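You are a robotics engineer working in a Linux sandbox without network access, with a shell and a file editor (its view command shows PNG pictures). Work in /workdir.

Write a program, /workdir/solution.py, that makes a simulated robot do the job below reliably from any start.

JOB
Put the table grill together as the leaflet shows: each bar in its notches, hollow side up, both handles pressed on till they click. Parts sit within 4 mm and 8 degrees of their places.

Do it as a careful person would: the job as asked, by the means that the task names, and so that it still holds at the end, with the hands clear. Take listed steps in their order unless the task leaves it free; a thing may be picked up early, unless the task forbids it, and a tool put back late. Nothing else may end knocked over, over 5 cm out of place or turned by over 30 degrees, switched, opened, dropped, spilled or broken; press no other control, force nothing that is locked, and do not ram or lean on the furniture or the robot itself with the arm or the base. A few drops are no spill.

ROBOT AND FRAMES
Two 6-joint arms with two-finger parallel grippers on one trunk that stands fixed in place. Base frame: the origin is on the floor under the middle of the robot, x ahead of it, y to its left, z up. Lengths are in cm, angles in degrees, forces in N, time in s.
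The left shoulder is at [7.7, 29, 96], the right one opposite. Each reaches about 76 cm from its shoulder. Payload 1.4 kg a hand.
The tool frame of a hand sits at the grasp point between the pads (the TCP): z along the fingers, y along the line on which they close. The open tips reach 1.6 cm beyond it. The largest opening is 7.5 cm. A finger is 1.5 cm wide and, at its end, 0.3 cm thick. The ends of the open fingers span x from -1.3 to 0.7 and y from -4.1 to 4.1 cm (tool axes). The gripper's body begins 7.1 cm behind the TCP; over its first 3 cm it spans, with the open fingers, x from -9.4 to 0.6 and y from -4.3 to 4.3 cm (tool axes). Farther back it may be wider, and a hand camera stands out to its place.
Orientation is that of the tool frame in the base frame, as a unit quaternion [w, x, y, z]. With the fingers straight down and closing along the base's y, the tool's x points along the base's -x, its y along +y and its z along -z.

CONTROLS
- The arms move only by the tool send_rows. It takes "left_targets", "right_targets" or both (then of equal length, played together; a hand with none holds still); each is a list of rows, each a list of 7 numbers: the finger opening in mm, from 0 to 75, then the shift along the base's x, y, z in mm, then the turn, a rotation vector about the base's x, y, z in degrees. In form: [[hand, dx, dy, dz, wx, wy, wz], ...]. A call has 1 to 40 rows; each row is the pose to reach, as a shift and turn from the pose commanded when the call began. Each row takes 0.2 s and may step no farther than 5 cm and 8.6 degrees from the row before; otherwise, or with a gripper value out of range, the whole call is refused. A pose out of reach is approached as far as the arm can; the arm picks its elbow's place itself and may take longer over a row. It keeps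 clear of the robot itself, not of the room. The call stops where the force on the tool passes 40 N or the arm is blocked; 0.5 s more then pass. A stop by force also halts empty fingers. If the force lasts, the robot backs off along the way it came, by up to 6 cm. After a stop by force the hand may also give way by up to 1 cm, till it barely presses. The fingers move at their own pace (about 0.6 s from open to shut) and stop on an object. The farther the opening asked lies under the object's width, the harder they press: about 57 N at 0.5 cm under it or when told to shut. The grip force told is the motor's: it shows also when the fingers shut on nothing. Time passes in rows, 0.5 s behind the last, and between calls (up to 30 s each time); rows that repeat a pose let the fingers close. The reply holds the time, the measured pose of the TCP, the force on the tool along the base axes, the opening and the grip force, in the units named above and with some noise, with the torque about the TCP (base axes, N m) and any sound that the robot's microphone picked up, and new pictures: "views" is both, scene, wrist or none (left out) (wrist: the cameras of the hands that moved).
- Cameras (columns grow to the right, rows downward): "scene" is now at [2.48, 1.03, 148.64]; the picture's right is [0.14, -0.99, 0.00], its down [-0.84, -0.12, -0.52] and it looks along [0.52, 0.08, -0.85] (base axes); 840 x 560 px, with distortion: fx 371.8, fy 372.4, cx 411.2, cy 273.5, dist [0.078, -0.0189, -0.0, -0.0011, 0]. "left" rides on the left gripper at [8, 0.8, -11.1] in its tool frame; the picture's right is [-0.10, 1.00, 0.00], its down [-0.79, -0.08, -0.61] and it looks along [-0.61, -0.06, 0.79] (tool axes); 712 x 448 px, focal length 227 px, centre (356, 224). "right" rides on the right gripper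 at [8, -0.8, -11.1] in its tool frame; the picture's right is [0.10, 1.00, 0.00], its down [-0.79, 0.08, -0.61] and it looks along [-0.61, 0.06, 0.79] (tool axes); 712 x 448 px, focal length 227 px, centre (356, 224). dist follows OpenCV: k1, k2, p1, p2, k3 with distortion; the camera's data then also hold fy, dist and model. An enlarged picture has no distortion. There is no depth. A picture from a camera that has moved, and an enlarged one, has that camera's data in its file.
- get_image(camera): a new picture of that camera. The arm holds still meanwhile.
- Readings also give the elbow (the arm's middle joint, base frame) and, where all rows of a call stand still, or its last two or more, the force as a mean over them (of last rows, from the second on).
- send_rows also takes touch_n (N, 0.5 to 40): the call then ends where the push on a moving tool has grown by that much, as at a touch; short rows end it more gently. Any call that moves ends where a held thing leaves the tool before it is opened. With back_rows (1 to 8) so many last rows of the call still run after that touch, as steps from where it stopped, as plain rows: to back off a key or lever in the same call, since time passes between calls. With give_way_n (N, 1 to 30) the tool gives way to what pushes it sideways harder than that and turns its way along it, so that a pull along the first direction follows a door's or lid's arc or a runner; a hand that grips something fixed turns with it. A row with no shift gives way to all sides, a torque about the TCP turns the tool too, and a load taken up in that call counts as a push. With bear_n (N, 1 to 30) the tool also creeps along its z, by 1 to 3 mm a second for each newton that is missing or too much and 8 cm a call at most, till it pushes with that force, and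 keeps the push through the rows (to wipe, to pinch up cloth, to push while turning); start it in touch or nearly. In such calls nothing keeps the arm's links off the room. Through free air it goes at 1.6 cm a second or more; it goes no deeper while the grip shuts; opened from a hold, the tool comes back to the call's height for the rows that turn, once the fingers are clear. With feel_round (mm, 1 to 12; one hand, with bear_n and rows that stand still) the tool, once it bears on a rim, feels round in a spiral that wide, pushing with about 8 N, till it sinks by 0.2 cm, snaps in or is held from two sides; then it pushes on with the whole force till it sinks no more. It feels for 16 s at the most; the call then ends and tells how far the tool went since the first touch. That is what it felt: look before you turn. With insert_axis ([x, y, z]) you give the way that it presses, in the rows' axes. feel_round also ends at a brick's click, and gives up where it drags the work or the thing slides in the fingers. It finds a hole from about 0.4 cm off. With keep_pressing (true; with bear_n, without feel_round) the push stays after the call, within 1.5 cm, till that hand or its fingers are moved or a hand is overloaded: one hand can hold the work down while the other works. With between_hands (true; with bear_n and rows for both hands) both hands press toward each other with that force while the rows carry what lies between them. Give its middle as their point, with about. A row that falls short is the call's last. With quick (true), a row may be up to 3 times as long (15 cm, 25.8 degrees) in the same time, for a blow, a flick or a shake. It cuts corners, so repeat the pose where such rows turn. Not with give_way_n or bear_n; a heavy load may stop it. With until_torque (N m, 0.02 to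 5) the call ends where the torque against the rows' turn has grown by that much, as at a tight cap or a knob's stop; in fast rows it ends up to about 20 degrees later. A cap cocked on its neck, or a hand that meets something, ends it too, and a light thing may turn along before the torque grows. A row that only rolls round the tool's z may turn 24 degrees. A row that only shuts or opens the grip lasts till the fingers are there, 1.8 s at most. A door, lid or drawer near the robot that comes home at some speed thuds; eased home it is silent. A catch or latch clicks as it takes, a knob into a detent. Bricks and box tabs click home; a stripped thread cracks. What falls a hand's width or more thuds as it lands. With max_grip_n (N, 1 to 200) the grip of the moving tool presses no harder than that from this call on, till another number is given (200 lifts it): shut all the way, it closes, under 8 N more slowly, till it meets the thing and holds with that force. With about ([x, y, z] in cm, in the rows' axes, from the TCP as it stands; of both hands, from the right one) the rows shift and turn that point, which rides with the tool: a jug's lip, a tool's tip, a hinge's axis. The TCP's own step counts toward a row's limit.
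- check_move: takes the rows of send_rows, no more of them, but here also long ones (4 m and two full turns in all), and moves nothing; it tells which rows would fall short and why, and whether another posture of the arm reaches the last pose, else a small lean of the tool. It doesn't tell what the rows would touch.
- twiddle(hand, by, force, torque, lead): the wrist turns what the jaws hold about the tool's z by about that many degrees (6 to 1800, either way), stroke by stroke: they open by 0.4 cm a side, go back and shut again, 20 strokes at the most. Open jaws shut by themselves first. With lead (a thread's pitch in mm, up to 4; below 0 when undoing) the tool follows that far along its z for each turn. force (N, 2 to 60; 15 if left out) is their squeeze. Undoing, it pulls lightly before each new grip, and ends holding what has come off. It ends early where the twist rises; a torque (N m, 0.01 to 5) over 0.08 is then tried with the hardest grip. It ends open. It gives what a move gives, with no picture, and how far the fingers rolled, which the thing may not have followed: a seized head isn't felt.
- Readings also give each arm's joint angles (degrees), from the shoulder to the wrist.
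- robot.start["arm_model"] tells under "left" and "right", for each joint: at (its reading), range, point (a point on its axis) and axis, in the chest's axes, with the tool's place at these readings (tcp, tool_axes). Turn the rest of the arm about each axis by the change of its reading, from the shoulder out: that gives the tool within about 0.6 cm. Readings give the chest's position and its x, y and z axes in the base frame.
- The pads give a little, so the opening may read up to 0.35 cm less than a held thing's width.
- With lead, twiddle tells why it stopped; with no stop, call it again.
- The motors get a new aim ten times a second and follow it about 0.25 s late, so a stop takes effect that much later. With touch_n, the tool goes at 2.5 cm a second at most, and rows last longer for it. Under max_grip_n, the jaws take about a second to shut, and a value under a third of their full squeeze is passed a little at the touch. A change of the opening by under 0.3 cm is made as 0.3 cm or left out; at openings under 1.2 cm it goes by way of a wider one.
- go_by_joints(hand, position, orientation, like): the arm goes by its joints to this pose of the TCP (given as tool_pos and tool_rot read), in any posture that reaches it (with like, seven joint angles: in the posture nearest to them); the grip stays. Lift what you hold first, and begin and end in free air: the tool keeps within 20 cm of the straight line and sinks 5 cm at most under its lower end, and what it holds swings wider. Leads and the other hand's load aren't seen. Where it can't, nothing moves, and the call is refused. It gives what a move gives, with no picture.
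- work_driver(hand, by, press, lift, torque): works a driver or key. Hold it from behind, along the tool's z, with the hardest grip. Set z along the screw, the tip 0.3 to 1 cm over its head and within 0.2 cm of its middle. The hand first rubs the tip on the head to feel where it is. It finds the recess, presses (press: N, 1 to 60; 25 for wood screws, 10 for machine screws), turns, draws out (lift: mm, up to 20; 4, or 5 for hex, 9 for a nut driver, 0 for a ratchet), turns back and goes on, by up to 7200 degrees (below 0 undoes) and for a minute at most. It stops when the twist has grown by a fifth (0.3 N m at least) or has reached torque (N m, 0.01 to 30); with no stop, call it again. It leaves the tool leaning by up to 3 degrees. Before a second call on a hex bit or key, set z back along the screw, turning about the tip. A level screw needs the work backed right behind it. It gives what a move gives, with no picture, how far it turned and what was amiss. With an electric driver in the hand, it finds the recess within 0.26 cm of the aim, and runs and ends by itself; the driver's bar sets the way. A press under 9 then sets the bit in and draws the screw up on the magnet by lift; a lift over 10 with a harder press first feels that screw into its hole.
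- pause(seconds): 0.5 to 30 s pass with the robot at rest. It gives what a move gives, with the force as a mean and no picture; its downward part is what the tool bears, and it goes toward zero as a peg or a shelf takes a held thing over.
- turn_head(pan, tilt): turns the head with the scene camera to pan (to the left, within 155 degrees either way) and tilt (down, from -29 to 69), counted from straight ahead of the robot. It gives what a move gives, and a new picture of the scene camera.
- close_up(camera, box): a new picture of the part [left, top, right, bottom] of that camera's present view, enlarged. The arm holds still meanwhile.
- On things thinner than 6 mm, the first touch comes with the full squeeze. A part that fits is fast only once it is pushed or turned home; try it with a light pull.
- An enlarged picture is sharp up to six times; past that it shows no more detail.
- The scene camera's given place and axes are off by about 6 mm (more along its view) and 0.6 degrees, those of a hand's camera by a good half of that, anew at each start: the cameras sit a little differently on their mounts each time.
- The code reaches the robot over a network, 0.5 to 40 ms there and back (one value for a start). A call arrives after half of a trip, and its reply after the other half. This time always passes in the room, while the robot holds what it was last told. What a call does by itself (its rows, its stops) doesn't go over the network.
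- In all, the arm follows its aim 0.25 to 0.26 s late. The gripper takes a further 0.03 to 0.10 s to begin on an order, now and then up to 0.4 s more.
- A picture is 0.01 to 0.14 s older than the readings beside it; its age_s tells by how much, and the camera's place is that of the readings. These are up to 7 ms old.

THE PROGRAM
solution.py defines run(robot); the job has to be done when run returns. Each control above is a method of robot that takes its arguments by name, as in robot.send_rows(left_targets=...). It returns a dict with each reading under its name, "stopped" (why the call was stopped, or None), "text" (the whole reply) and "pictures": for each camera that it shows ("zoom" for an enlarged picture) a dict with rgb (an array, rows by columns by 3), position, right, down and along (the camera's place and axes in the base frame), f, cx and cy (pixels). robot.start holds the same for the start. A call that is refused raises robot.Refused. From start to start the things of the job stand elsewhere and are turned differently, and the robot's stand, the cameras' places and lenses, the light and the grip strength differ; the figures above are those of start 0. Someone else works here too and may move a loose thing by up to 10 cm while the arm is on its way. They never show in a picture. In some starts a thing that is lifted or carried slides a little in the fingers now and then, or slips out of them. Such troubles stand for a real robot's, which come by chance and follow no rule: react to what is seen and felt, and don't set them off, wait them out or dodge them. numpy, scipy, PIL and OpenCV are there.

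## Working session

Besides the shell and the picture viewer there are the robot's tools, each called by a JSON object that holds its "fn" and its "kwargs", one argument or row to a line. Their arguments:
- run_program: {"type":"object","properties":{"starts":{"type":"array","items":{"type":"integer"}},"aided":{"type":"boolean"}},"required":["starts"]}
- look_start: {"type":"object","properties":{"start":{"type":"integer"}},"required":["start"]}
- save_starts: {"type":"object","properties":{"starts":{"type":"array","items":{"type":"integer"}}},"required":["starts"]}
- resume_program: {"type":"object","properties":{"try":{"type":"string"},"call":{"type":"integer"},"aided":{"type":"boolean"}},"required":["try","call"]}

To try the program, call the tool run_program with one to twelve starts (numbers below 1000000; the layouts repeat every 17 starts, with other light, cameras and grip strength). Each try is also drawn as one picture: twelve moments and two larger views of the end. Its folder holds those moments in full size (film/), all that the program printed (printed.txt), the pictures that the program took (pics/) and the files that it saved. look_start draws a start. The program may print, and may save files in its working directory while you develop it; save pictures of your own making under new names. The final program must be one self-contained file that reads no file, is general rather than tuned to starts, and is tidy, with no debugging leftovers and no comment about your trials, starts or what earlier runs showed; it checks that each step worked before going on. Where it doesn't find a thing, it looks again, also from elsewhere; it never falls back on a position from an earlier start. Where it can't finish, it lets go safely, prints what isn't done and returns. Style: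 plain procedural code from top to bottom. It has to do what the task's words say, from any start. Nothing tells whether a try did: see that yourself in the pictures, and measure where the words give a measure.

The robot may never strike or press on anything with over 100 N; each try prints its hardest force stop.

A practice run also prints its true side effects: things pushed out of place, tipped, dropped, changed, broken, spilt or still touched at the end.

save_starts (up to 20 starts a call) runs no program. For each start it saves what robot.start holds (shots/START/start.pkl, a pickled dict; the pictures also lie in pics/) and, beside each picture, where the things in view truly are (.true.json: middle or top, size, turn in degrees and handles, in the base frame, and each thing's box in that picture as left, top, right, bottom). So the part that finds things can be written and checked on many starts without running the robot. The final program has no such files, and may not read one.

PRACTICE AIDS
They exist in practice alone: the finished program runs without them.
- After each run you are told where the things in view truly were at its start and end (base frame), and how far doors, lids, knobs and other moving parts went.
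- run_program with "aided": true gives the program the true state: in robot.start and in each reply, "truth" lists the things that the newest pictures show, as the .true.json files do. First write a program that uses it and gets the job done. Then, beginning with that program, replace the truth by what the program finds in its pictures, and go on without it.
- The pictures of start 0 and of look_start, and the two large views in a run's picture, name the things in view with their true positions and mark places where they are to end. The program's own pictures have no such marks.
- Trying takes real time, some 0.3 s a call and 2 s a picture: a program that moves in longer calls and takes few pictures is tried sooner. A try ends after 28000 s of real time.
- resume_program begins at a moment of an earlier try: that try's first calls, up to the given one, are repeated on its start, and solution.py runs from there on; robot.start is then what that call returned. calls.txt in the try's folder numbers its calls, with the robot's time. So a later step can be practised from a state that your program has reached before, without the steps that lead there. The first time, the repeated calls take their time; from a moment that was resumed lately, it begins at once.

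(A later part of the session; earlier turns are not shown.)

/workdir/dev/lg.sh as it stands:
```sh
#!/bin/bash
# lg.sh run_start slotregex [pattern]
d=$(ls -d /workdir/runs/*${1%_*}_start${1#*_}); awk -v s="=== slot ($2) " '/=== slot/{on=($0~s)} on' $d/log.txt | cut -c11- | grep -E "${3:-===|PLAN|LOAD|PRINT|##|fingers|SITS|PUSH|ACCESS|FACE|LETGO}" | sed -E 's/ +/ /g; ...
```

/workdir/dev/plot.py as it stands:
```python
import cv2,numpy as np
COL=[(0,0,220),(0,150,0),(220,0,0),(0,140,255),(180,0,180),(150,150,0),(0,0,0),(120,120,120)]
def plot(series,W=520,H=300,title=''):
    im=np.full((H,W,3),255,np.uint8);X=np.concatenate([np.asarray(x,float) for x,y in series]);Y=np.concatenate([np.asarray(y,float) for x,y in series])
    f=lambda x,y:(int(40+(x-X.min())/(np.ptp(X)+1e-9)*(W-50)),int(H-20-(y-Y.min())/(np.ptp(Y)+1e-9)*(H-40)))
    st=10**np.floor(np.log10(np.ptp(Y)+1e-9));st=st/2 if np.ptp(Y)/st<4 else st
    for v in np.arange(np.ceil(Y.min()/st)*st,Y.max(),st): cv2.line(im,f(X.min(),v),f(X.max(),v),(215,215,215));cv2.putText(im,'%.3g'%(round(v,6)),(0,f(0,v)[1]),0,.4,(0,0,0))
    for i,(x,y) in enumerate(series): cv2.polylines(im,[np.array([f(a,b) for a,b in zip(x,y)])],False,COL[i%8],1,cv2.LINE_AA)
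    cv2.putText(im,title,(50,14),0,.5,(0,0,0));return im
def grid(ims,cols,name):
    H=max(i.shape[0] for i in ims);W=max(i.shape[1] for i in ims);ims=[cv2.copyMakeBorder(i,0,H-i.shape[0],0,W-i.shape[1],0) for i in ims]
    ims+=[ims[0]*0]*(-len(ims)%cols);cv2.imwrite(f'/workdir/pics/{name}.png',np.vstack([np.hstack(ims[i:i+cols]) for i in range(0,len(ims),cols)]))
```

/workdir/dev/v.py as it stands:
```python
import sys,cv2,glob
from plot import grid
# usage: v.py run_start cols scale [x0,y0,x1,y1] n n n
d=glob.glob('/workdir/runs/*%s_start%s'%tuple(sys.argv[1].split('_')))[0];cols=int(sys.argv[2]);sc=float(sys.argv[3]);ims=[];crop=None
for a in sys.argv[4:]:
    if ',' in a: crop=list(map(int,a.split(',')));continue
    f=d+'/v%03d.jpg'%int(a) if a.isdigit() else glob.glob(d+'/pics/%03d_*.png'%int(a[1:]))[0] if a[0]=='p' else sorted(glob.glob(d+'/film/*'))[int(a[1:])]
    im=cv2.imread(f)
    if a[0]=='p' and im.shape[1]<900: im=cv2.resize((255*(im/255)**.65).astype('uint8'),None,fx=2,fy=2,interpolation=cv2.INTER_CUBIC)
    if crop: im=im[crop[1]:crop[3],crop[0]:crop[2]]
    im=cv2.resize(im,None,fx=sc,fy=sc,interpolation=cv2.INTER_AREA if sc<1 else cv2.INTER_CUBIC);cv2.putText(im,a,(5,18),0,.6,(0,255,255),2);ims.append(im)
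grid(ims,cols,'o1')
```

{"fn": "run_program", "kwargs": {
  "starts": [1,2,6,9],
  "aided": true
}}

```text
start 1: the program ran to its end; ended at 1025 s after 576 calls; force stops 0; side effects: none; picture: runs/014_start1/film.png
truly, at the start (base frame, cm): table grill middle [56.7, 10.3, 79.2], turned -88.0 degrees; ash pan middle [60.9, 40.4, 75.1], turned -85.0 degrees; coal grate middle [65.1, -22.0, 75.1], turned -68.0 degrees; grease cup middle [41.3, 2.7, 75.8], turned -82.0 degrees; grease gutter middle [34.6, 4.8, 74.8], turned -93.0 degrees; grill bar middle [42.5, 30.1, 75.0], turned -90.0 degrees; grill bar middle [43.2, 35.0, 75.0], turned -87.0 degrees; grill bar middle [42.4, 44.6, 75.0], turned 111.0 degrees; grill bar middle [42.2, -10.4, 75.0], turned -88.0 degrees; grill bar middle [40.2, -17.9, 75.0], turned -102.0 degrees; grill bar middle [43.5, -30.9, 75.0], turned 93.0 degrees; wooden handle middle [38.3, 22.1, 75.5], turned -87.0 degrees; wooden handle middle [40.8, 13.8, 75.5], turned 120.0 degrees; long mixer tube middle [40.0, -37.0, 77.7], turned -90.0 degrees; short mixer tube middle [38.0, -45.0, 76.5], turned -90.0 degrees; long mixer tube middle [47.0, -42.0, 77.7], turned -90.0 degrees
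truly, at the end (base frame, cm): table grill middle [56.7, 10.3, 79.2], turned -88.0 degrees; ash pan middle [59.1, 10.7, 79.0], turned -88.0 degrees; coal grate middle [59.2, 10.5, 81.5], turned -87.0 degrees; grease cup middle [48.8, 10.0, 78.8], turned 0.0 degrees; grease gutter middle [49.5, 10.3, 82.0], turned -88.0 degrees; grill bar middle [58.9, 12.2, 84.1], turned -88.0 degrees; grill bar middle [59.0, 15.8, 84.1], turned -88.0 degrees; grill bar middle [58.8, 19.4, 84.1], turned 92.0 degrees; grill bar middle [59.1, 8.6, 84.1], turned -88.0 degrees; grill bar middle [59.3, 5.0, 84.1], turned -88.0 degrees; grill bar middle [59.5, 1.4, 84.1], turned 92.0 degrees; wooden handle middle [38.1, 22.0, 75.5], turned -172.0 degrees; wooden handle middle [59.7, -3.9, 83.7], turned -137.0 degrees; brass jet middle [38.0, -59.0, 75.1], turned -90.0 degrees; brass jet middle [38.0, -53.0, 75.1], turned -90.0 degrees; brass jet middle [38.0, -65.0, 75.1], turned -90.0 degrees
the pan does not sit as it should
the fingers missed the bar
the fingers missed the bar
the handle slipped out of the fingers
the fingers missed the handle
the fingers missed the handle
the fingers missed the handle
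the fingers missed the handle
the fingers missed the handle
the fingers missed the handle
not done: the handle of step 12 is not in its place

start 2: the program ran to its end; ended at 1107 s after 623 calls; force stops 0; side effects: none; picture: runs/014_start2/film.png
truly, at the start (base frame, cm): table grill middle [63.4, 4.5, 79.2], turned -91.0 degrees; ash pan middle [66.0, 37.4, 75.1], turned -75.0 degrees; coal grate middle [77.0, -26.0, 75.1], turned 119.0 degrees; grease cup middle [45.5, -6.2, 75.8], turned -111.0 degrees; grease gutter middle [39.1, -0.1, 74.8], turned -87.0 degrees; grill bar middle [44.9, 24.9, 75.0], turned -96.0 degrees; grill bar middle [46.5, 29.5, 75.0], turned -90.0 degrees; grill bar middle [49.5, 42.1, 75.0], turned -25.0 degrees; grill bar middle [46.3, -14.6, 75.0], turned -90.0 degrees; grill bar middle [53.8, -23.0, 75.0], turned -77.0 degrees; grill bar middle [48.8, -35.3, 75.0], turned -90.0 degrees; wooden handle middle [38.6, 35.1, 75.5], turned -180.0 degrees; wooden handle middle [45.6, 2.9, 75.5], turned -57.0 degrees; long mixer tube middle [45.0, -42.0, 77.7], turned -90.0 degrees
truly, at the end (base frame, cm): table grill middle [63.4, 4.5, 79.2], turned -91.0 degrees; ash pan middle [65.7, 4.4, 79.0], turned -91.0 degrees; coal grate middle [66.1, 4.6, 81.5], turned 90.0 degrees; grease cup middle [55.5, 4.5, 78.8], turned -84.0 degrees; grease gutter middle [56.3, 4.9, 82.0], turned -91.0 degrees; grill bar middle [65.8, 6.3, 84.1], turned -91.0 degrees; grill bar middle [66.0, 9.9, 84.1], turned -91.0 degrees; grill bar middle [65.8, 13.5, 84.1], turned -91.0 degrees; grill bar middle [65.9, 2.7, 84.1], turned -91.0 degrees; grill bar middle [65.9, -0.9, 84.1], turned -91.0 degrees; grill bar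 middle [65.9, -4.5, 84.1], turned -91.0 degrees; wooden handle middle [66.0, 18.8, 83.7], turned 130.0 degrees; wooden handle middle [65.7, -9.8, 83.7], turned -145.0 degrees; brass jet middle [43.0, -58.0, 75.1], turned -90.0 degrees; brass jet middle [43.0, -64.0, 75.1], turned -90.0 degrees; short mixer tube middle [43.0, -50.0, 76.5], turned -90.0 degrees
the right hand camera does not show what it should
the bar does not go down into its place
the bar does not go down into its place
the bar does not go down into its place

start 6: the program ran to its end; ended at 1008 s after 557 calls; force stops 1, the hardest at 40 N; side effects: none; picture: runs/014_start6/film.png
truly, at the start (base frame, cm): table grill middle [58.3, 0.2, 79.2], turned -93.0 degrees; ash pan middle [63.7, 27.8, 75.1], turned -91.0 degrees; coal grate middle [78.3, -31.7, 75.1], turned 117.0 degrees; grease cup middle [60.5, -27.8, 75.8], turned 170.0 degrees; grease gutter middle [36.0, 1.9, 74.8], turned -89.0 degrees; grill bar middle [46.5, 19.5, 75.0], turned -90.0 degrees; grill bar middle [46.3, 24.5, 75.0], turned -89.0 degrees; grill bar middle [53.4, 40.8, 75.0], turned 80.0 degrees; grill bar middle [47.7, -19.9, 75.0], turned -96.0 degrees; grill bar middle [46.5, -24.5, 75.0], turned -90.0 degrees; grill bar middle [42.5, -36.6, 75.0], turned -124.0 degrees; wooden handle middle [42.5, -13.3, 75.5], turned 52.0 degrees; wooden handle middle [41.7, 13.5, 75.5], turned 169.0 degrees; long mixer tube middle [45.0, -47.0, 77.7], turned -90.0 degrees
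truly, at the end (base frame, cm): table grill middle [58.0, -9.3, 79.2], turned -88.0 degrees; ash pan middle [60.2, -9.3, 79.0], turned -88.0 degrees; coal grate middle [60.6, -9.2, 81.5], turned 92.0 degrees; grease cup middle [50.1, -9.6, 78.8], turned 56.0 degrees; grease gutter middle [51.0, -9.7, 82.0], turned -88.0 degrees; grill bar middle [60.6, -7.5, 84.1], turned -88.0 degrees; grill bar middle [60.4, -3.9, 84.1], turned -88.0 degrees; grill bar middle [60.2, -0.3, 84.1], turned 92.0 degrees; grill bar middle [60.6, -11.1, 84.1], turned -88.0 degrees; grill bar middle [60.6, -14.7, 84.1], turned -88.0 degrees; grill bar middle [60.8, -18.3, 84.1], turned -88.0 degrees; wooden handle middle [60.9, -23.6, 83.7], turned -106.0 degrees; wooden handle middle [60.0, 5.0, 83.7], turned 87.0 degrees; short mixer tube middle [43.0, -55.0, 76.5], turned -90.0 degrees; brass jet middle [43.0, -63.0, 75.1], turned -90.0 degrees; brass jet middle [43.0, -69.0, 75.1], turned -90.0 degrees
the pan is no longer where it was
the left arm stopped in row 20 (left hand): the arm was blocked; the commanded pose is now the measured one
the right arm stopped in row 7 (right hand): the force on the tool passed its limit at 40 N (the readings are from after the stop); the commanded pose is now the measured one
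the handle does not go down into its place

start 9: the program ran to its end; ended at 998 s after 538 calls; force stops 0; side effects: none; picture: runs/014_start9/film.png
truly, at the start (base frame, cm): table grill middle [55.1, 5.0, 79.2], turned -90.0 degrees; ash pan middle [61.3, 36.9, 75.1], turned -79.0 degrees; coal grate middle [69.1, -23.7, 75.1], turned -173.0 degrees; grease cup middle [38.8, 2.9, 75.8], turned -156.0 degrees; grease gutter middle [31.2, 0.6, 74.8], turned -89.0 degrees; grill bar middle [41.5, 24.5, 75.0], turned -90.0 degrees; grill bar middle [39.3, 28.1, 75.0], turned -90.0 degrees; grill bar middle [40.2, 35.5, 75.0], turned -68.0 degrees; grill bar middle [41.7, -14.8, 75.0], turned -97.0 degrees; grill bar middle [39.4, -20.3, 75.0], turned -94.0 degrees; grill bar middle [41.8, -29.6, 75.0], turned -81.0 degrees; wooden handle middle [41.7, 20.1, 75.5], turned -173.0 degrees; wooden handle middle [39.0, 12.6, 75.5], turned -156.0 degrees; long mixer tube middle [40.0, -42.0, 77.7], turned -90.0 degrees
truly, at the end (base frame, cm): table grill middle [55.1, 5.0, 79.2], turned -90.0 degrees; ash pan middle [57.3, 4.9, 79.0], turned -90.0 degrees; coal grate middle [57.5, 4.9, 81.5], turned -90.0 degrees; grease cup middle [47.1, 5.0, 78.8], turned -73.0 degrees; grease gutter middle [48.0, 5.2, 82.0], turned -90.0 degrees; grill bar middle [57.5, 6.8, 84.1], turned -90.0 degrees; grill bar middle [57.4, 10.4, 84.1], turned -90.0 degrees; grill bar middle [57.4, 14.0, 84.1], turned -90.0 degrees; grill bar middle [57.4, 3.2, 84.1], turned -90.0 degrees; grill bar middle [57.4, -0.4, 84.1], turned -90.0 degrees; grill bar middle [58.5, -4.0, 84.1], turned -90.0 degrees; wooden handle middle [57.5, 19.3, 83.7], turned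 96.0 degrees; wooden handle middle [57.5, -9.3, 83.7], turned -119.0 degrees; brass jet middle [38.0, -58.0, 75.1], turned -90.0 degrees; brass jet middle [38.0, -64.0, 75.1], turned -90.0 degrees; short mixer tube middle [38.0, -50.0, 76.5], turned -90.0 degrees
the fingers missed the bar
the fingers missed the bar
the fingers missed the bar
the fingers missed the bar
the fingers missed the bar
```

```bash
cd /workdir; ls runs/014_start9 | grep -v -E '^[fvw][0-9]+\.' ; cat runs/014_start9/printed.txt | head -3; for s in 1 2 6 9; do echo "-- $s"; dev/lg.sh 014_$s '[0-9]+' 'SITS|FACE'; done
```

```text
D.pkl
calls.txt
film
film.png
log.txt
pics
printed.txt
solution.py
the fingers missed the bar
the fingers missed the bar
the fingers missed the bar
-- 1
 SITS False 38 pan est [-0.46 -0.14 5.11] est-true [-0.11 -0.06 0.11] yaw -0/0 tilt 2/0 0.81 0.82
 SITS True 70 pan est [-0.12 0.25 5.07] est-true [-0.08 -0.06 0.07] yaw -0/0 tilt 1/0 0.82 0.82
 SITS True 139 grate est [0.07 0.1 7.68] est-true [0.02 -0.02 0.18] yaw 1/1 tilt 0/0 0.77 0.77
 SITS True 170 cup est [-10.34 -0.03 4.78] est-true [0.01 -0.01 -0.02] yaw -0/-2 tilt 0/0 0.78 0.80
 SITS True 196 gutter est [-9.59 0.18 7.95] est-true [0.06 -0.07 -0.05] yaw -0/0 tilt 0/0 0.79 0.81
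 SITS True 224 bar est [-0.06 -9.02 10.16] est-true [-0.09 -0.03 0.06] yaw 0/0 tilt 0/0 0.73 0.72
 SITS True 253 bar est [-0.14 -5.42 10.2 ] est-true [-0.1 -0.03 0.1 ] yaw -0/0 tilt 0/0 0.79 0.76
 SITS True 327 bar est [-0.24 -1.84 10.19] est-true [-0.13 -0.06 0.09] yaw 0/0 tilt 0/0 0.76 0.70
 SITS True 354 bar est [-0.23 1.74 10.19] est-true [-0.04 -0.08 0.09] yaw 0/0 tilt 0/0 0.75 0.73
 SITS True 384 bar est [-0.04 5.36 10.21] est-true [-0.08 -0.06 0.11] yaw 0/0 tilt 0/0 0.72 0.75
 SITS True 412 bar est [-0.1 8.97 10.24] est-true [-0.06 -0.05 0.14] yaw 0/0 tilt 1/0 0.74 0.64
 FACE [40.09 14.07] dome -60 0.66 0.50
 FACE [40.05 -5.54] dome -61 0.69 0.51
 FACE [37.67 22.36] dome 93 0.70 0.52
-- 2
 SITS True 42 pan est [-0.25 -0.11 5.07] est-true [-0.11 -0.05 0.07] yaw -1/0 tilt 1/0 0.81 0.82
 SITS True 149 grate est [0.24 0.06 7.68] est-true [-0.01 -0.09 0.18] yaw 1/1 tilt 0/0 0.78 0.78
 SITS True 178 cup est [-10.34 -0.1 4.8 ] est-true [0. 0.03 0. ] yaw -0/7 tilt 0/0 0.79 0.80
 SITS True 212 gutter est [-9.56 0.17 7.9 ] est-true [-0. -0.1 -0.1] yaw -0/0 tilt 0/0 0.81 0.81
 SITS True 240 bar est [-0.01 -9. 10.16] est-true [-0.22 -0.05 0.06] yaw 0/0 tilt 0/0 0.61 0.65
 SITS True 320 bar est [-0.04 -5.45 10.18] est-true [-0.19 -0.1 0.08] yaw 0/0 tilt 0/0 0.62 0.62
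 SITS True 350 bar est [-0.04 -1.86 10.17] est-true [-0.12 -0.1 0.07] yaw 0/0 tilt 0/0 0.82 0.82
 SITS True 423 bar est [-0.2 1.73 10.19] est-true [-0.12 -0.11 0.09] yaw 0/0 tilt 0/0 0.81 0.81
 SITS True 452 bar est [-0.1 5.34 10.21] est-true [-0.16 -0.1 0.11] yaw 0/0 tilt 0/0 0.79 0.74
 SITS True 526 bar est [-0.33 8.97 10.23] est-true [-0.12 -0.07 0.13] yaw 0/0 tilt 0/0 0.76 0.77
 FACE [46.34 3. ] dome 122 0.70 0.46
 FACE [39.42 -6.09] dome 121 0.70 0.41
 FACE [39.74 35.43] dome -0 0.74 0.56
-- 6
 SITS True 103 pan est [-0.36 -0.04 5.05] est-true [-0.1 0.04 0.05] yaw -1/0 tilt 1/0 0.80 0.81
 SITS True 202 grate est [0.06 0.01 7.69] est-true [-0.09 0. 0.19] yaw -0/0 tilt 0/0 0.77 0.77
 SITS True 232 cup est [-10.48 0.01 4.79] est-true [-0.12 0.03 -0.01] yaw -0/-36 tilt 0/0 0.79 0.79
 SITS True 260 gutter est [-9.45 -0.1 7.92] est-true [0. 0.05 -0.08] yaw -0/0 tilt 0/0 0.75 0.82
 SITS True 291 bar est [-0.09 -9.03 10.21] est-true [-0.13 0.07 0.11] yaw -0/0 tilt 0/0 0.72 0.64
 SITS True 316 bar est [-0.08 -5.44 10.18] est-true [-0.04 0.05 0.08] yaw 0/0 tilt 0/0 0.72 0.67
 SITS True 345 bar est [-0.09 -1.86 10.18] est-true [-0.17 0.03 0.08] yaw 0/0 tilt 0/0 0.68 0.65
 SITS True 376 bar est [0.02 1.76 10.19] est-true [-0.19 0.05 0.09] yaw 0/0 tilt 0/0 0.79 0.80
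 SITS True 406 bar est [-0.09 5.36 10.21] est-true [-0.23 0.05 0.11] yaw 0/0 tilt 0/0 0.79 0.79
 SITS True 436 bar est [-0.11 8.97 10.22] est-true [-0.18 0.05 0.12] yaw 0/0 tilt 0/0 0.74 0.75
 FACE [42.54 -13.18] dome -128 0.69 0.45
 FACE [41.7 13.59] dome -11 0.71 0.50
 FACE [41.79 14.88] dome -8 0.74 0.55
-- 9
 SITS True 37 pan est [-0.29 -0.07 5.05] est-true [-0.04 0.03 0.05] yaw -0/0 tilt 0/0 0.82 0.82
 SITS True 89 grate est [0.01 -0.05 7.68] est-true [0.06 0.05 0.18] yaw -0/0 tilt 0/0 0.76 0.75
 SITS True 120 cup est [-10.4 0.01 4.79] est-true [0.05 0.01 -0.01] yaw 0/17 tilt 0/0 0.78 0.78
 SITS True 148 gutter est [-9.46 0.23 7.96] est-true [0.09 0.03 -0.04] yaw -0/0 tilt 0/0 0.80 0.80
 SITS True 181 bar est [0.29 -9.02 10.21] est-true [-0.66 -0.02 0.11] yaw 0/0 tilt 0/0 0.62 0.59
 SITS True 211 bar est [-0.16 -5.42 10.17] est-true [-0.01 -0.02 0.07] yaw 0/0 tilt 0/0 0.65 0.63
 SITS True 332 bar est [-0.19 -1.83 10.18] est-true [-0.04 -0.03 0.08] yaw 0/0 tilt 0/0 0.77 0.77
 SITS True 365 bar est [-0.12 1.77 10.17] est-true [-0.07 -0.03 0.07] yaw 0/0 tilt 0/0 0.75 0.74
 SITS True 392 bar est [-0.2 5.37 10.19] est-true [-0.05 -0.03 0.09] yaw 0/0 tilt 0/0 0.76 0.76
 SITS True 420 bar est [-0.2 8.99 10.22] est-true [-0.05 -0.01 0.12] yaw 0/0 tilt 0/0 0.77 0.66
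 FACE [39.54 11.54] dome 23 0.73 0.51
 FACE [40.1 -9.19] dome -58 flipped 0.53 0.69
 FACE [42.26 19.03] dome 7 0.69 0.52
 FACE [32.86 24.5 ] dome 70 0.68 0.52
```

```bash
cd /workdir; for s in 1 2 6 9; do echo "-- $s"; dev/lg.sh 014_$s '[0-9]+' '===|PRINT|ACCESS' | tr '\n' ';' | sed -E 's/=== slot ([0-9]+) [a-z]+ call/S\1@/g; s/PRINT the//g' | cut -c1-1200; echo; done; dev/lg.sh 014_9 '4' . | head -42
```

```text
-- 1
S0@ 5; pan does not sit as it should;S0@ 44;S1@ 76;S1@ 100;S2@ 145;S3@ 176;S4@ 203;S5@ 230;S6@ 259; fingers missed the bar;S6@ 277; fingers missed the bar;S6@ 294;S7@ 333;S8@ 360;S9@ 390;S10@ 418;S10@ 443;S11@ 475; handle slipped out of the fingers;S11@ 491; fingers missed the handle;S11@ 506; fingers missed the handle;S11@ 521; fingers missed the handle;S11@ 536; fingers missed the handle;S11@ 551; fingers missed the handle;S11@ 566; fingers missed the handle;PRINT not done: the handle of step 12 is not in its place;

-- 2
S0@ 5;S1@ 48;ACCESS 3.8 ['(72.1 -26.6 75.4 y3 t47 l0)', '(60.6 -27.2 75.5 y3 t26 l0)'] [('bar', array([54.27, -22.97]))];S1@ 74;ACCESS 3.8 ['(72.1 -26.6 75.4 y3 t47 l0)', '(60.6 -27.2 75.6 y3 t26 l0)'] []; right hand camera does not show what it should;S1@ 83;S1@ 106;S2@ 155;S3@ 184;S4@ 219;S5@ 246; bar does not go down into its place;S5@ 297;S6@ 326;S7@ 356; bar does not go down into its place;S7@ 399;S8@ 429;S9@ 458; bar does not go down into its place;S9@ 502;S10@ 532;S10@ 558;S11@ 591;

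-- 6
S0@ 5; pan is no longer where it was;S0@ 16; left arm stopped in row 20 (left hand): the arm was blocked; the commanded pose is now the measured one;S0@ 41;S0@ 64;S1@ 109;ACCESS 4.4 ['(72.8 -31.4 75.4 y-1 t47 l0)', '(65.2 -31.2 75.5 y-1 t30 l0)'] [('cup', array([60.74, -27.73]))];S1@ 136;ACCESS 4.2 ['(72.8 -31.4 75.4 y-1 t47 l0)', '(65.2 -31.2 75.5 y-1 t30 l0)'] []; right arm stopped in row 7 (right hand): the force on the tool passed its limit at 40 N (the readings are from after the stop); the commande;S1@ 148;ACCESS 4.1 ['(72.8 -31.4 75.4 y-1 t47 l0)', '(65.3 -31.3 75.5 y-1 t29 l0)'] [];S1@ 162;S2@ 208;S3@ 238;S4@ 267;S5@ 297;S6@ 322;S7@ 351;S8@ 382;S9@ 412;S10@ 442;S11@ 476; handle does not go down into its place;S11@ 524;

-- 9
S0@ 5;S1@ 43;S1@ 68;S2@ 95;S3@ 126;S4@ 155;S5@ 187;S6@ 217; fingers missed the bar;S6@ 234; fingers missed the bar;S6@ 251; fingers missed the bar;S6@ 268; fingers missed the bar;S6@ 285; fingers missed the bar;S6@ 302;S7@ 338;S8@ 371;S9@ 398;S10@ 426;S10@ 451;S11@ 482;S11@ 506;

=== slot 4 bar call 155
PLAN bar 6.6 right (40.3 -31.0 76.5 y9 t38 l0) (56.1 -5.1 85.5 y0 t38 l0) 
 travel (38.3 -31.3 81.5 y9 t38 l0) [0.1 -0. 0.01 -0. -0.42 -0.02] q [-2. 4. 149. -10. 85. -5.]
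 v158 fit grill 13 0.69 2992 [0.16 -0.48 -0.02 0.13 0.86 0.02]
 locate [-0.1 0.47 0.21 -0.13 -0.86 -0.02] err [-1. -0.51 0.37 -0.51 -2.15 -3.59 0.5 -0.78 -0.17]
 v158 fit bar 1 0.67 448 [-0.06 -0.01 0.04 0.06 0.17 -0.02]
 v158 match x 0.66
 v158 match bar 0.66
 glide [2.16 -0.19 -2.99] left [-0.12 -0.04 -0.06] want [-0.14 11.16 -3.41 -7.22 0. -0.11] short [-0.09 -0.01 -0.02 0.36 -0.01 0. ]
 v160 fit grill 13 0.72 3148 [-0.05 0.15 0. -0.02 0.06 0.47]
 locate [0.07 -0.26 0.01 0.02 -0.06 -0.47] err [-1.12 -0.51 0.29 -0.53 -1.95 -3.3 0.51 -0.93 -0.19]
 v160 fit bar 1 0.74 511 [0.03 0.01 -0.02 -0.07 -0.04 0.01]
 v160 match x 0.73
 v160 match bar 0.74
 glide [-0.19 0.22 -0.08] left [-0.18 0.14 -0.09] want [0. 0. 0. 0.49 -0.73 0. ] short [0.07 0. 0. 0.49 -0.31 0.09]
 glide [-0.19 0.14 -0.09] left [0.09 0.01 0.05] want [0. 0. 0. 0.49 -0.46 0. ] short [0. 0. 0.03 -0.29 -0.06 0. ]
 glide [0.09 0.02 -2.11] left [0.01 -0.04 0.02] want [0.32 5.43 0. -4.78 0.58 0. ] short [-0.08 -0.02 0. -0.01 -0.03 0. ]
 fingers 0 1.94 57.7
 glide [-0.01 0. 2.49] left [0.12 -0.02 0.11] want [0. -6.27 0. 5.33 0. 0. ] short [-0.02 -0.12 0.02 -0.22 -0. 0. ]
 v166 fit grill 12 0.72 2704 [0.01 -0.05 -0.14 0.03 -0.05 -0.39]
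 locate [-0.03 0.14 0.13 -0.03 0.05 0.39] err [-1.06 -0.59 0.25 -0.33 -2.12 -3.59 0.5 -0.86 -0.09]
 v166 fit bar 1 0.71 435 [0.08 -0.02 0.05 -0.49 -0.26 -0.63]
 v166 match bar 0.43
 LOAD 166 est [-15.91 -34.38 3.61] est-true [-0.06 -0.08 0.01] yaw 8/8 tilt 1/1 slid 0.1 1
 travel (56.0 -5.1 88.9 y1 t37 l1) [0.15 0.08 0.54 0.09 -0.42 0.03] q [32. 47. 66. 35. 109. 29.]
 v169 fit grill 5 0.73 2523 [0.4 -0.35 0.68 0.65 -0.19 -0.15]
 locate [-0.42 0.33 -0.73 -0.65 0.19 0.15] err [-0.45 0.38 0.24 -0.76 -1.48 -3.45 0.25 -0.91 -0.02]
 v169 fit bar 1 0.58 379 [-0.78 0.04 0.04 5.07 4.57 0.77]
 v169 match bar 0.45
 LOAD 169 est [-1.27 -8.82 12.25] est-true [-0.62 -0.02 0.35] yaw 1/1 tilt 7/4 slid 0.8 7
 glide [1.56 -0.14 0.04] left [0.24 -0.14 0.16] want [1.34 1.28 0. -4.18 6.59 -1.66] short [-0.01 0. -0.03 -0.41 0.7 -0.26]
 glide [0.23 -0.15 0.14] left [0.03 -0.04 0.02] want [0. 0. 0. -0.4 0.71 -0.27] short [0. 0. 0. -0.01 0.19 0.14]
 v172 fit grill 5 0.70 2421 [-0.07 0.05 0.04 0.09 0.16 -0.12]
 locate [0.08 -0.03 -0. -0.09 -0.16 0.12] err [-0.45 0.4 0.24 -0.94 -1.42 -3.65 0.26 -0.95 -0.04]
 v172 fit bar 1 0.60 359 [0.32 -0. -0.26 -3.51 -1.43 -0.3 ]
 v172 match bar 0.50
 LOAD 172 est [0.52 -8.81 12. ] est-true [-0.33 -0.01 0.1 ] yaw 0/0 tilt 4/5 slid 0.4 4
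 glide [-0.39 -0.03 0.05] left [-0.2 0.12 -0.27] want [-1.17 -0.69 0. 1.53 -3.8 1.5 ] short [0.07 0.2 0. 0.25 -0.38 0.19]
 glide [-0.07 0.17 -0.04] left [0.03 -0.08 0.02] want [0. 0. 0. 0. -0.56 0. ] short [0. 0. -0. -0. 0.25 -0. ]
 glide [-0.05 -0.11 -0.03] left [-0.11 0.08 -0.06] want [0. 0. 0. 0.22 0.24 0.18] short [0. 0.01 -0.02 0.19 -0.39 -0.01]
 glide [-0.05 0.11 -0.03] left [0.01 -0.01 0.01] want [0. 0. 0. 0. -0.4 -0.22] short [0.02 0. 0. 0. 0.12 0.07]
 glide [-0.43 -0.26 -2.35] left [-0.5 -0.3 -0.48] want [0. 2.42 0. 0. 0. 0. ] short [0. 0.25 0. 1.22 -0.02 0.01]
```

```bash
cd /workdir; dev/lg.sh 014_9 '4' . | sed -n 43,60p; dev/lg.sh 014_9 '6' '===|PLAN|fingers|PRINT|fit bar|travel' | head -24; for s in 1 2 6 9; do dev/lg.sh 014_$s '[0-9]+' 'LOAD' | awk '$NF>=3 || $(NF-1)>=.3' | sed "s/^/$s/"; done; cd dev; python v.py 014_9 2 .7 300,100,1124,800 169 172 181 224
```

```text
 PUSH 1.5 [58.41 -4.93 83.37] [0. 0. 0.] 
 LETGO bar [58.41 -4.93 83.37]
 fingers 2.6 2.62 0.1
 glide [-0.04 -0.03 4.41] left [0.1 0.06 0.03] want [0. -2.19 -6.06 7.91 0. -0.02] short [0. 0.2 -0.37 0.04 0. -0.01]
 v181 fit grill 5 0.74 2497 [-0.14 0.24 -0.25 -0.15 0.01 0.41]
 locate [0.14 -0.33 0.25 0.15 -0.01 -0.41] err [-0.6 0.23 0.16 -0.68 -1.38 -3.36 0.37 -1.12 0.05]
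 v181 fit bar 1 0.62 600 [0.29 -0.02 0.1 0.14 0.18 0.02]
 v181 fit bar 1 0.59 530 [0.09 0.14 0.54 6.26 4.16 0.65]
 SITS True 181 bar est [0.29 -9.02 10.21] est-true [-0.66 -0.02 0.11] yaw 0/0 tilt 0/0 0.62 0.59
 travel (20.4 -61.8 101.4 y-62 t15 l0) [0.09 -0.13 -0.12 -0.05 -0.16 0.08] q [-65. 10. 85. 70. 90. 0.]
 v187 fit grill 6 0.77 3445 [0.04 -0.01 -0.21 -0.76 0.3 -0.05]
 v187 fit grill 6 0.77 3478 [0.12 -0.14 -0.2 -0.76 0.32 -0.06]
 v187 fit grill 6 0.77 3459 [-8.88 -0.14 -0.21 -0.75 0.33 -0.05]
 v187 fit pan 1 0.78 97 [1.48 0.09 0.02 -0.41 -0.5 -0.64]
 v187 fit grate 1 0.78 1179 [-0.08 -0.01 -0.03 0.06 -0.76 0.09]
 v187 fit cup 1 0.84 63 [-0.11 -0.01 0.01 0.02 0.02 -0.41]
 v187 fit gutter 1 0.82 440 [0.05 0. -0.01 -0.09 1.57 -0.22]
 v187 fit bar 1 0.80 459 [0.47 0.02 0.06 0.32 -0.39 -0. ]
=== slot 6 bar call 217
PLAN bar 0.9 left (40.2 -15.7 76.5 y-7 t38 l0) (56.1 2.1 85.5 y0 t38 l0) 
 travel (38.2 -15.4 81.5 y-7 t38 l0) [0.09 -0.04 0.17 0.02 -0.19 0.18] q [61. 53. 69. 32. 120. 46.]
 v220 fit bar 1 0.76 396 [0.03 -0.01 -0.04 -0.09 0. 0.02]
 v222 fit bar 1 0.75 507 [0.01 -0.02 -0.02 -0.2 0.07 -0.04]
 fingers 0 0.0 41.8
 fingers 3.1 3.1 0.1
PRINT the fingers missed the bar
 travel (21.0 59.8 100.9 y65 t14 l0) [-0.06 0.1 0.47 1.43 -0.39 0.06] q [-65. 11. 85. 71. 90. 0.]
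 v234 fit bar 1 0.79 423 [0.43 0.02 0.06 0.32 -0.54 0.07]
 v234 fit bar 1 0.78 475 [0. 0.03 0.02 0.72 -0.25 -0.13]
=== slot 6 bar call 234
PLAN bar 0.9 left (40.5 -15.5 76.5 y-8 t38 l0) (56.3 2.1 85.5 y0 t38 l0) 
 travel (38.5 -15.3 81.5 y-8 t38 l0) [0.2 -0.13 0.93 -0.99 -0.92 0.15] q [61. 53. 69. 33. 119. 46.]
 v237 fit bar 1 0.78 420 [0.04 -0.01 -0.04 -0.05 -0.07 0.04]
 v239 fit bar 1 0.72 509 [0. -0.02 -0.01 -0.23 0.06 -0.08]
 fingers 0 0.0 44.7
 fingers 3.1 3.1 0.0
PRINT the fingers missed the bar
 travel (21.1 59.9 100.9 y66 t14 l0) [0.05 0.07 0.73 1.63 -0.73 0.13] q [-65. 11. 85. 70. 90. -0.]
 v251 fit bar 1 0.79 416 [0.44 0.03 0.05 0.68 -0.41 0.06]
 v251 fit bar 1 0.76 517 [-0.03 0.05 0.05 1.17 -0.36 -0.13]
=== slot 6 bar call 251
PLAN bar 0.9 left (40.2 -15.5 76.5 y-7 t38 l0) (55.9 2.0 85.5 y0 t38 l0) 
1 LOAD 20 est [-0.42 -0.06 12.24] est-true [0.03 -0.09 0.04] yaw -1/0 tilt 1/1 slid 0.7 0
1 LOAD 57 est [0.76 0.21 12.63] est-true [0.1 -0.08 0.03] yaw 0/1 tilt 2/2 slid 0.7 2
1 LOAD 110 est [-5.79 -5.77 14.39] est-true [-0.04 -0.08 0.09] yaw 10/10 tilt 0/0 slid 0.4 0
1 LOAD 129 est [0.34 0.13 12.37] est-true [-0.02 -0.07 0.07] yaw -1/0 tilt 9/9 slid 0.2 7
1 LOAD 162 est [-12.03 0.42 6.77] est-true [0.21 -0.03 -0.03] yaw 1/1 tilt 3/3 slid 0.2 3
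1 LOAD 186 est [-24.61 -4.74 2.94] est-true [0.01 -0.11 -0.36] yaw -5/-4 tilt 1/1 slid 0.4 2
1 LOAD 308 est [-0.05 -1.9 13.32] est-true [-0.14 -0.11 0.02] yaw -0/0 tilt 3/3 slid 0.3 3
1 LOAD 454 est [-19.04 -15.56 3.87] est-true [-0.13 0.07 -0.03] yaw 28/33 tilt 85/88 slid 0.3 4
2 LOAD 116 est [-5.92 -4.03 14.13] est-true [-0.04 -0.07 0.13] yaw 0/1 tilt 0/0 slid 0.3 0
2 LOAD 168 est [-11.86 0.73 6.49] est-true [0.2 -0. -0.11] yaw 1/12 tilt 3/2 slid 0.1 3
2 LOAD 468 est [-16.8 37.61 3.35] est-true [0.1 0.26 -0.25] yaw -24/-25 tilt 0/1 slid 0.4 0
2 LOAD 513 est [-17.11 37.71 3.35] est-true [0.1 0.26 -0.25] yaw -24/-25 tilt 1/0 slid 0.4 1
2 LOAD 570 est [-26.95 -11.35 3.27] est-true [-0.09 -0.02 -0.43] yaw 30/42 tilt 86/88 slid 0.3 2
2 LOAD 603 est [-27.67 30.32 3.52] est-true [0.51 0.07 -0.38] yaw 2/-42 tilt 83/88 slid 0.1 5
2 LOAD 607 est [-0.39 14.63 12.93] est-true [0.11 -0.11 0.03] yaw 41/43 tilt 5/6 slid 0.1 4
6 LOAD 172 est [11.75 -23.12 4.05] est-true [0.09 -0.11 0.05] yaw 25/25 tilt 1/1 slid 0.3 0
6 LOAD 191 est [0.04 0.38 12.42] est-true [-0.02 0.06 0.02] yaw 2/2 tilt 2/2 slid 0.2 3
6 LOAD 224 est [-12.34 -0.51 6.88] est-true [0.03 0.05 0.08] yaw -1/-35 tilt 1/2 slid 0.3 1
6 LOAD 336 est [0.03 -1.68 13.48] est-true [-0.17 -0.08 0.08] yaw 0/0 tilt 5/5 slid 0.3 5
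9 LOAD 111 est [-12.3 -0.05 6.9 ] est-true [0.25 -0.05 -0. ] yaw 0/13 tilt 2/1 slid 0.3 2
9 LOAD 137 est [-26.48 -4.42 2.74] est-true [-0.03 -0.12 -0.46] yaw 1/1 tilt 1/1 slid 0.3 2
9 LOAD 169 est [-1.27 -8.82 12.25] est-true [-0.62 -0.02 0.35] yaw 1/1 tilt 7/4 slid 0.8 7
9 LOAD 172 est [0.52 -8.81 12. ] est-true [-0.33 -0.01 0.1 ] yaw 0/0 tilt 4/5 slid 0.4 4
9 LOAD 314 est [-15.47 -19.46 3.27] est-true [-0.02 0.04 -0.13] yaw -8/-8 tilt 0/0 slid 0.4 0
9 LOAD 351 est [0.05 1.55 14.86] est-true [-0.1 -0.05 0.16] yaw -1/-1 tilt 2/2 slid 0.3 4
9 LOAD 360 est [0.17 1.78 12.5 ] est-true [-0.08 -0.02 0.1 ] yaw -0/0 tilt 3/3 slid 0.1 3
9 LOAD 437 est [-18.91 7.23 4.33] est-true [-0.56 -0.07 0.23] yaw -6/38 tilt 93/88 slid 0.3 5
9 LOAD 462 est [-17.81 -13.37 3.85] est-true [0.04 -0.07 -0.15] yaw 24/37 tilt 88/88 slid 0.4 1[ WARN:0@0.026] global loadsave.cpp:275 findDecoder imread_('/workdir/runs/014_start9/v224.jpg'): can't open/read file: check file path/integrity
Traceback (most recent call last):
  File "/workdir/dev/v.py", line 10, in <module>
    if crop: im=im[crop[1]:crop[3],crop[0]:crop[2]]
                ~~^^^^^^^^^^^^^^^^^^^^^^^^^^^^^^^^^
TypeError: 'NoneType' object is not subscriptable
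```

```bash
cd /workdir; dev/lg.sh 014_9 '6' . | sed -n 3,19p; cd dev; python v.py 014_9 2 .8 300,100,1124,800 169 172 181 222
```

```text
 travel (38.2 -15.4 81.5 y-7 t38 l0) [0.09 -0.04 0.17 0.02 -0.19 0.18] q [61. 53. 69. 32. 120. 46.]
 v220 fit grill 13 0.72 1860 [0.13 -0.1 0.68 -1.02 0.07 0.79]
 locate [-0.16 -0. -0.71 1.02 -0.07 -0.79] err [-0.15 1.35 -0.38 0.27 -0.29 -0.13 0.74 -0.76 -0.05]
 v220 fit bar 1 0.76 396 [0.03 -0.01 -0.04 -0.09 0. 0.02]
 v220 match x 0.71
 v220 match bar 0.77
 glide [2.27 -0.29 -1.97] left [0.01 0.06 -0.17] want [-2.11 4.43 -3.47 -2.57 -0.89 -0.96] short [-0.04 0.25 -0.14 0.14 0.02 0.14]
 v222 fit grill 13 0.75 1773 [-0.48 -0.15 -0.02 -0.07 0.03 -0.52]
 locate [0.51 0.28 0.03 0.07 -0.03 0.52] err [-0.4 1.32 -0.4 0.49 -0.12 0.11 1.05 -0.7 -0.05]
 v222 fit bar 1 0.75 507 [0.01 -0.02 -0.02 -0.2 0.07 -0.04]
 v222 match x 0.75
 v222 match bar 0.74
 glide [-0.48 -0.24 -0.29] left [0.05 0.07 -0.04] want [0.55 0.31 0. 0. 0. 0. ] short [-0.08 0.04 0. 0.03 0.01 0. ]
 glide [0.04 0.08 -2.16] left [-0.28 0.44 -1.13] want [0. 2.61 0. -2.02 0.31 0.25] short [-0.07 1.11 0.01 0.38 -0.3 -0.05]
 glide [-0.27 0.44 -1.13] left [-0.2 0.55 -1.14] want [-0.22 1.07 0. 0.45 -0.8 0. ] short [-0.22 1.05 0.13 0.39 -0.39 0. ]
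 glide [-0.2 0.55 -1.14] left [-0.2 0.55 -1.14] want [-0.22 1.1 0. 0.52 -0.39 0. ] short [-0.22 1.1 0. 0.52 -0.39 0. ]
 fingers 0 0.0 41.8
```

View /workdir/pics/o1.png

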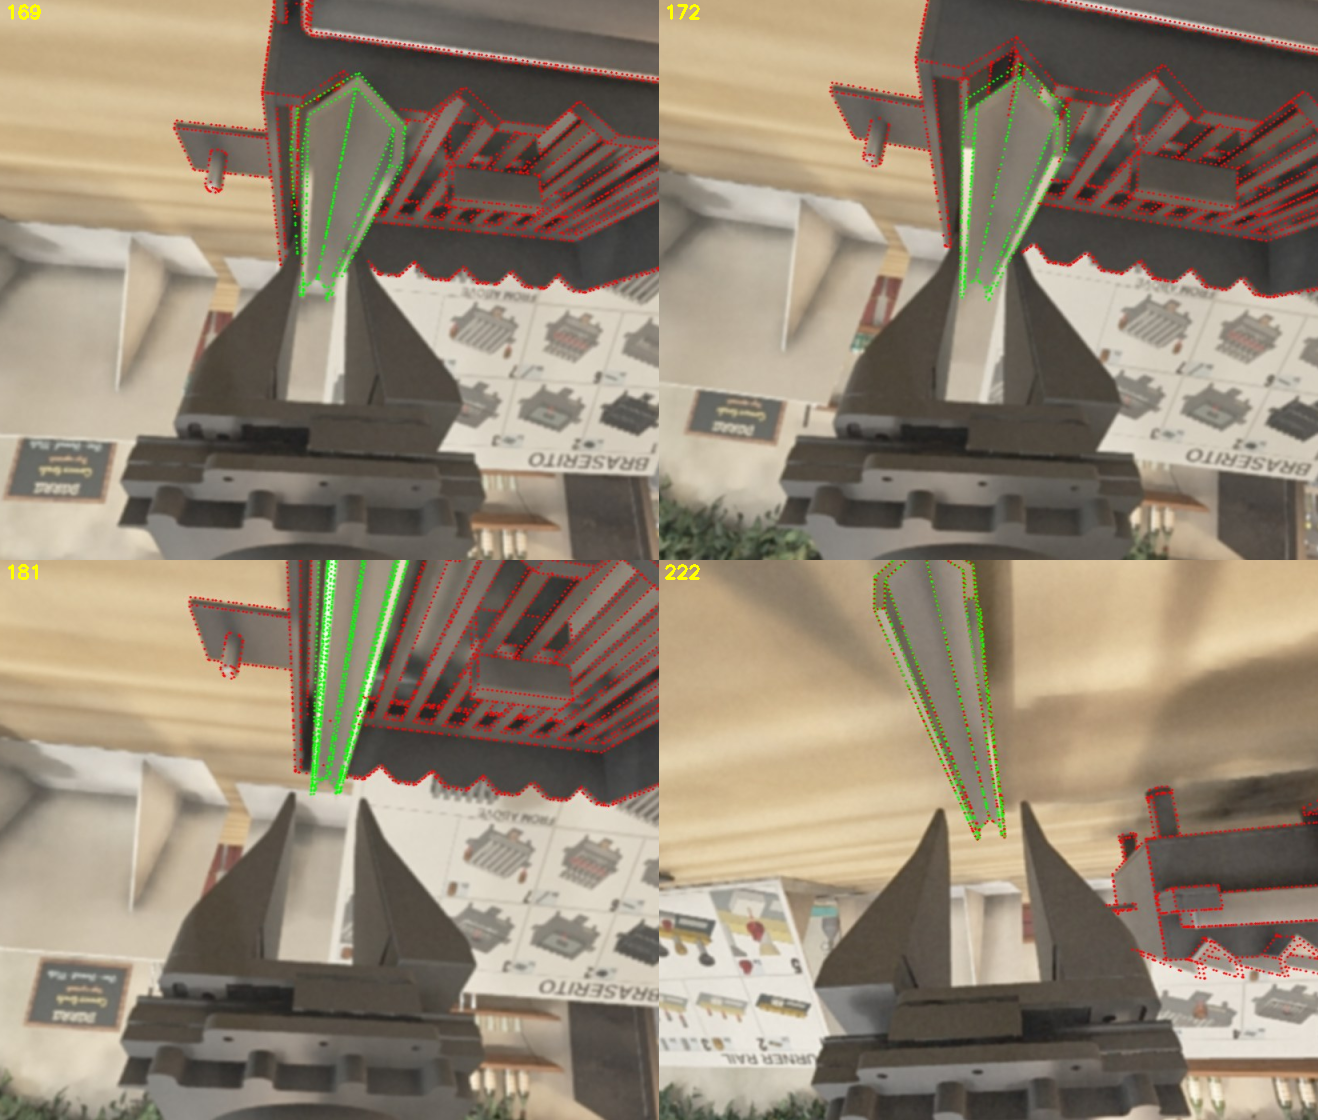

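```bash
cd /workdir; dev/lg.sh 014_2 '5' 'PLAN|LOAD|PUSH|PRINT|glide' | sed -E 's/want.*short/s/' | sed -n 7,36p | cut -c1-110; dev/lg.sh 014_2 '7|9' 'PLAN|PUSH|PRINT'; echo; dev/lg.sh 014_1 '11' 'PLAN|LOAD|PUSH|PRINT|glide|fingers|fit hand|LETGO|travel' | sed -E 's/want.*short/s/' | head -34| cut -c1-110
```

```text
 LOAD 260 est [-0.11 -5.54 13.8 ] est-true [-0.16 -0.08 0.1 ] yaw -0/0 tilt 2/2 slid 0.0 0
 glide [0.24 0.26 -1.47] left [-0.02 0.06 0.06] s [0.01 -0.05 -0.06 0.08 -0.16 -0.04]
 LOAD 262 est [0.51 -6.04 12.27] est-true [-0.14 -0.09 0.07] yaw -1/-1 tilt 0/1 slid 0.0 0
 glide [-0.35 0.74 0. ] left [0.04 -0.07 0.02] s [-0.07 -0.02 0. 0. 0. 0.08]
 glide [-0.36 -0.22 -2.33] left [-0.21 -0.15 -1.33] s [-0.01 1.18 0. 0. 0.01 -0. ]
 PUSH 1.5 [66.42 -0.94 84.22] [-0. 0. -0.] 
 glide [0.14 -0.02 0.76] left [0.09 0.03 0.68] s [0. -0.65 0.07 0. 0.05 -0. ]
 glide [0.1 0.05 0.64] left [-0.34 -0.21 -0.34] s [0. -0.54 1.36 -0.15 0. 0.05]
 glide [-0.28 -0.17 0.03] left [0.12 0.08 0.17] s [0. -0.1 0.07 -0.41 0. 0. ]
 glide [0.1 0.06 0.09] left [0.04 0.03 0.04] s [0. 0. 0. -0.14 0. 0. ]
 LOAD 270 est [-0.16 -4.68 12.5 ] est-true [-0.09 -0.12 0.1 ] yaw 1/1 tilt 0/1 slid 0.0 0
 glide [0.3 -0.61 -0. ] left [-0.07 0.15 -0.01] s [0.13 0.01 0. 0. -0.01 0.06]
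 glide [-0.05 0.15 -0.04] left [-0.01 -0.03 0. ] s [0.03 0. 0.02 0.01 0.16 -0.01]
 glide [-0.4 -0.24 -2.55] left [-0.72 -0.32 -1.83] s [0. 1.23 0. 1.42 -0.3 -0. ]
 PUSH 1.5 [66.97 -0.82 84.72] [0.02 0.01 0.02] 
 glide [-0.41 -0.15 0.16] left [-0.45 -0.24 -1.65] s [0. 1.24 0. 0.78 -0.09 -0.04]
 glide [-0.42 -0.22 -1.28] left [-0.07 -0.15 -0.07] s [0. 0.1 -0.24 0.52 0.25 -0.09]
 glide [-0.06 -0.14 -0.05] left [-0.08 -0.04 -0.09] s [0. 0.01 0. 0.25 -0.02 0. ]
 glide [-0.08 -0.05 -0.08] left [-0.06 -0.03 -0.03] s [0.01 0.01 -0.09 0.26 0. 0. ]
 LOAD 279 est [0.44 -5.83 12.31] est-true [-0.11 -0.18 0.11] yaw -1/0 tilt 1/1 slid 0.0 0
 glide [-0.26 0.54 -0. ] left [0.08 -0.15 -0. ] s [-0.15 0. 0. 0. -0. 0.07]
 glide [0.05 -0.16 0.04] left [0. -0.02 0. ] s [0. 0. 0. 0. 0.06 0. ]
 glide [-0.38 -0.23 -2.43] left [-0.26 0.13 -0.88] s [-0.01 0.67 0. 0.18 -0.72 0. ]
 PUSH 1.5 [66.49 -1.26 83.76] [-0.15 -0.17 -0.12] 
 glide [0.03 -0.03 -2.02] left [-0.05 0.09 0.05] s [0. -0.02 0. 0.13 -0.22 0.27]
 glide [-0.68 0.21 -0.95] left [-0.07 0.02 -0.09] s [0. 0.17 0. 0.03 0. 0. ]
 PUSH 1 [39.27 -26.44 73.83] [0. -0. -0.] 
 glide [-0.01 0.01 2.5 ] left [-0.06 0.01 -0.23] s [0. 0.5 -0.03 -0.11 0. -0.4 ]
PRINT the bar does not go down into its place
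PLAN bar 2.3 right (37.3 -28.8 76.4 y61 t50 l0) (62.8 -0.9 85.5 y-1 t50 l0) 
PLAN bar 1.5 left (42.4 25.4 76.5 y-7 t44 l0) (63.1 6.2 85.5 y-2 t44 l0) 
 PUSH 1.5 [66.8 6.04 83.83] [-0.13 0.03 -0.17] 
 PUSH 1.5 [66.97 6.01 84.37] [0.01 0.03 0.01] 
 PUSH 1.5 [66.61 6.19 83.7 ] [-0.01 0. -0.01] 
 PUSH 1 [45.49 25.13 73.91] [0. 0. 0.] 
PRINT the bar does not go down into its place
PLAN bar 1.5 left (43.6 25.4 76.5 y-6 t44 l0) (64.5 6.3 85.5 y-2 t44 l0) 
 PUSH 1.5 [66.51 6.41 83.3 ] [-0.04 0.09 -0.05] 
PLAN bar 6.7 left (49.2 39.2 76.4 y64 t38 l0) (63.3 13.4 85.5 y-2 t38 l0) 
 PUSH 1.5 [67.22 13.17 84.2 ] [0.01 0. 0.01] 
 PUSH 1.5 [67.28 13.13 84.41] [0.01 0.03 0.01] 
 PUSH 1.5 [67.27 13.12 84.34] [0.02 -0.01 0.01] 
 PUSH 1 [50.32 42.25 74.18] [0. 0. 0.] 
PRINT the bar does not go down into its place
PLAN bar 6.7 left (48.7 39.4 76.4 y64 t38 l0) (63.1 13.5 85.5 y-2 t38 l0) 
 PUSH 1.5 [66.54 13.57 83.35] [-0.25 0.1 -0.16] 

 v476 fit handle 1 0.70 313 [-0.09 -0.04 -0.09 0.18 0.07 -0.07]
 v476 fit handle 1 0.52 275 [0.25 -0.13 -0.84 1.62 0.07 -0.18]
PLAN handle 0.4 left (37.7 22.1 76.0 y93 t-15 l0) (57.5 25.4 83.4 y-48 t74 l0) 
 travel (37.8 20.1 81.0 y93 t-15 l0) [0.23 0.04 -0.01 0.1 -0.45 -0.07] q [3. 25. 120. 34. 76. 97.]
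 v479 fit handle 1 0.74 76 [-0.23 0.02 0. 0. -0. 0.02]
 glide [-0.01 2.11 -2.98] left [0.02 -0.02 0.02] s [0.03 -0.05 0.03 -0.11 -0.02 -0.14]
 v481 fit handle 1 0.75 94 [0.17 -0.07 -0.04 0.07 0.01 0.21]
 glide [-0.07 -0.51 0.09] left [-0.03 -0.08 0.01] s [0.11 0. 0. 0.03 -0.05 -0. ]
 glide [-0.01 -0.08 -2.03] left [-0.06 -0.02 -0.05] s [0.02 0.11 -0.04 0.1 -0. -0.06]
 fingers 0 2.77 57.3
 LETGO handle [37.53 22.33 77.81]
PRINT the handle slipped out of the fingers
 travel (18.8 61.1 101.4 y65 t15 l-1) [-0.09 -0.22 -0.01 -0.42 -0.01 -0.23] q [-65. 10. 85. 70. 90. 0.]
 v491 fit handle 1 0.81 59 [-0.06 -0. -0.01 -0.22 -0.15 -0.17]
 v491 fit handle 1 0.69 69 [-1. -0.48 -0.05 0.42 -0.09 1.44]
PLAN handle 0.4 left (36.4 21.4 78.4 y96 t-15 l0) (57.4 25.3 83.4 y-48 t74 l0) 
 travel (36.6 19.4 83.4 y96 t-15 l0) [0.2 0.11 0.01 0.41 -0.35 0.04] q [6. 18. 123. 37. 77. 102.]
 v494 fit handle 1 0.62 73 [1.08 -0.05 0. 0.07 0. -5.79]
 glide [1.45 2.52 -3.03] left [-0.15 -0.03 0.01] s [-0.02 -0.14 0.25 0.04 -0.15 -0.02]
 v496 fit handle 1 0.60 93 [0.02 0.18 0.02 0.09 0.01 3.49]
 glide [-0.3 -0.17 0.09] left [-0. -0.01 0.01] s [0. 0. 0. 0.07 -0.05 0.34]
 glide [-0.02 -0.02 -2.24] left [-0.01 -0.04 -0.02] s [0.04 0.02 0.07 -0.12 -0.06 -0.02]
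 fingers 0 0.0 43.3
 fingers 4.4 4.45 0.0
PRINT the fingers missed the handle
 travel (18.4 60.8 101.7 y65 t15 l-1) [0.19 0.1 0.12 0.24 -0.38 -0.12] q [-65. 10. 85. 70. 90. -0.]
 v506 fit handle 1 0.81 56 [-0.07 -0.02 -0. -0.07 -0.1 -0.07]
 v506 fit handle 1 0.70 71 [-0.99 -0.26 -0.05 0.35 -0.06 1.24]
PLAN handle 0.4 left (36.8 21.5 78.3 y95 t-14 l0) (57.6 25.5 83.4 y-48 t73 l0) 
 travel (36.9 19.5 83.3 y95 t-14 l0) [0.06 0.12 -0.04 0.33 -0.32 -0.14] q [5. 20. 121. 37. 77. 100.]
 v509 fit handle 1 0.63 76 [0.99 0.05 0.02 0.03 0.01 -0.73]
 glide [0.84 2.28 -2.81] left [0.05 0.04 0.02] s [-0.07 -0.05 0. -0.04 0.01 0.08]
 v511 fit handle 1 0.59 94 [0.17 0.13 0.01 0.12 0.02 -0.25]
 glide [0.01 -0.2 0.16] left [-0. -0.01 0.01] s [0.02 -0.01 0. 0.01 -0.01 -0.01]
```

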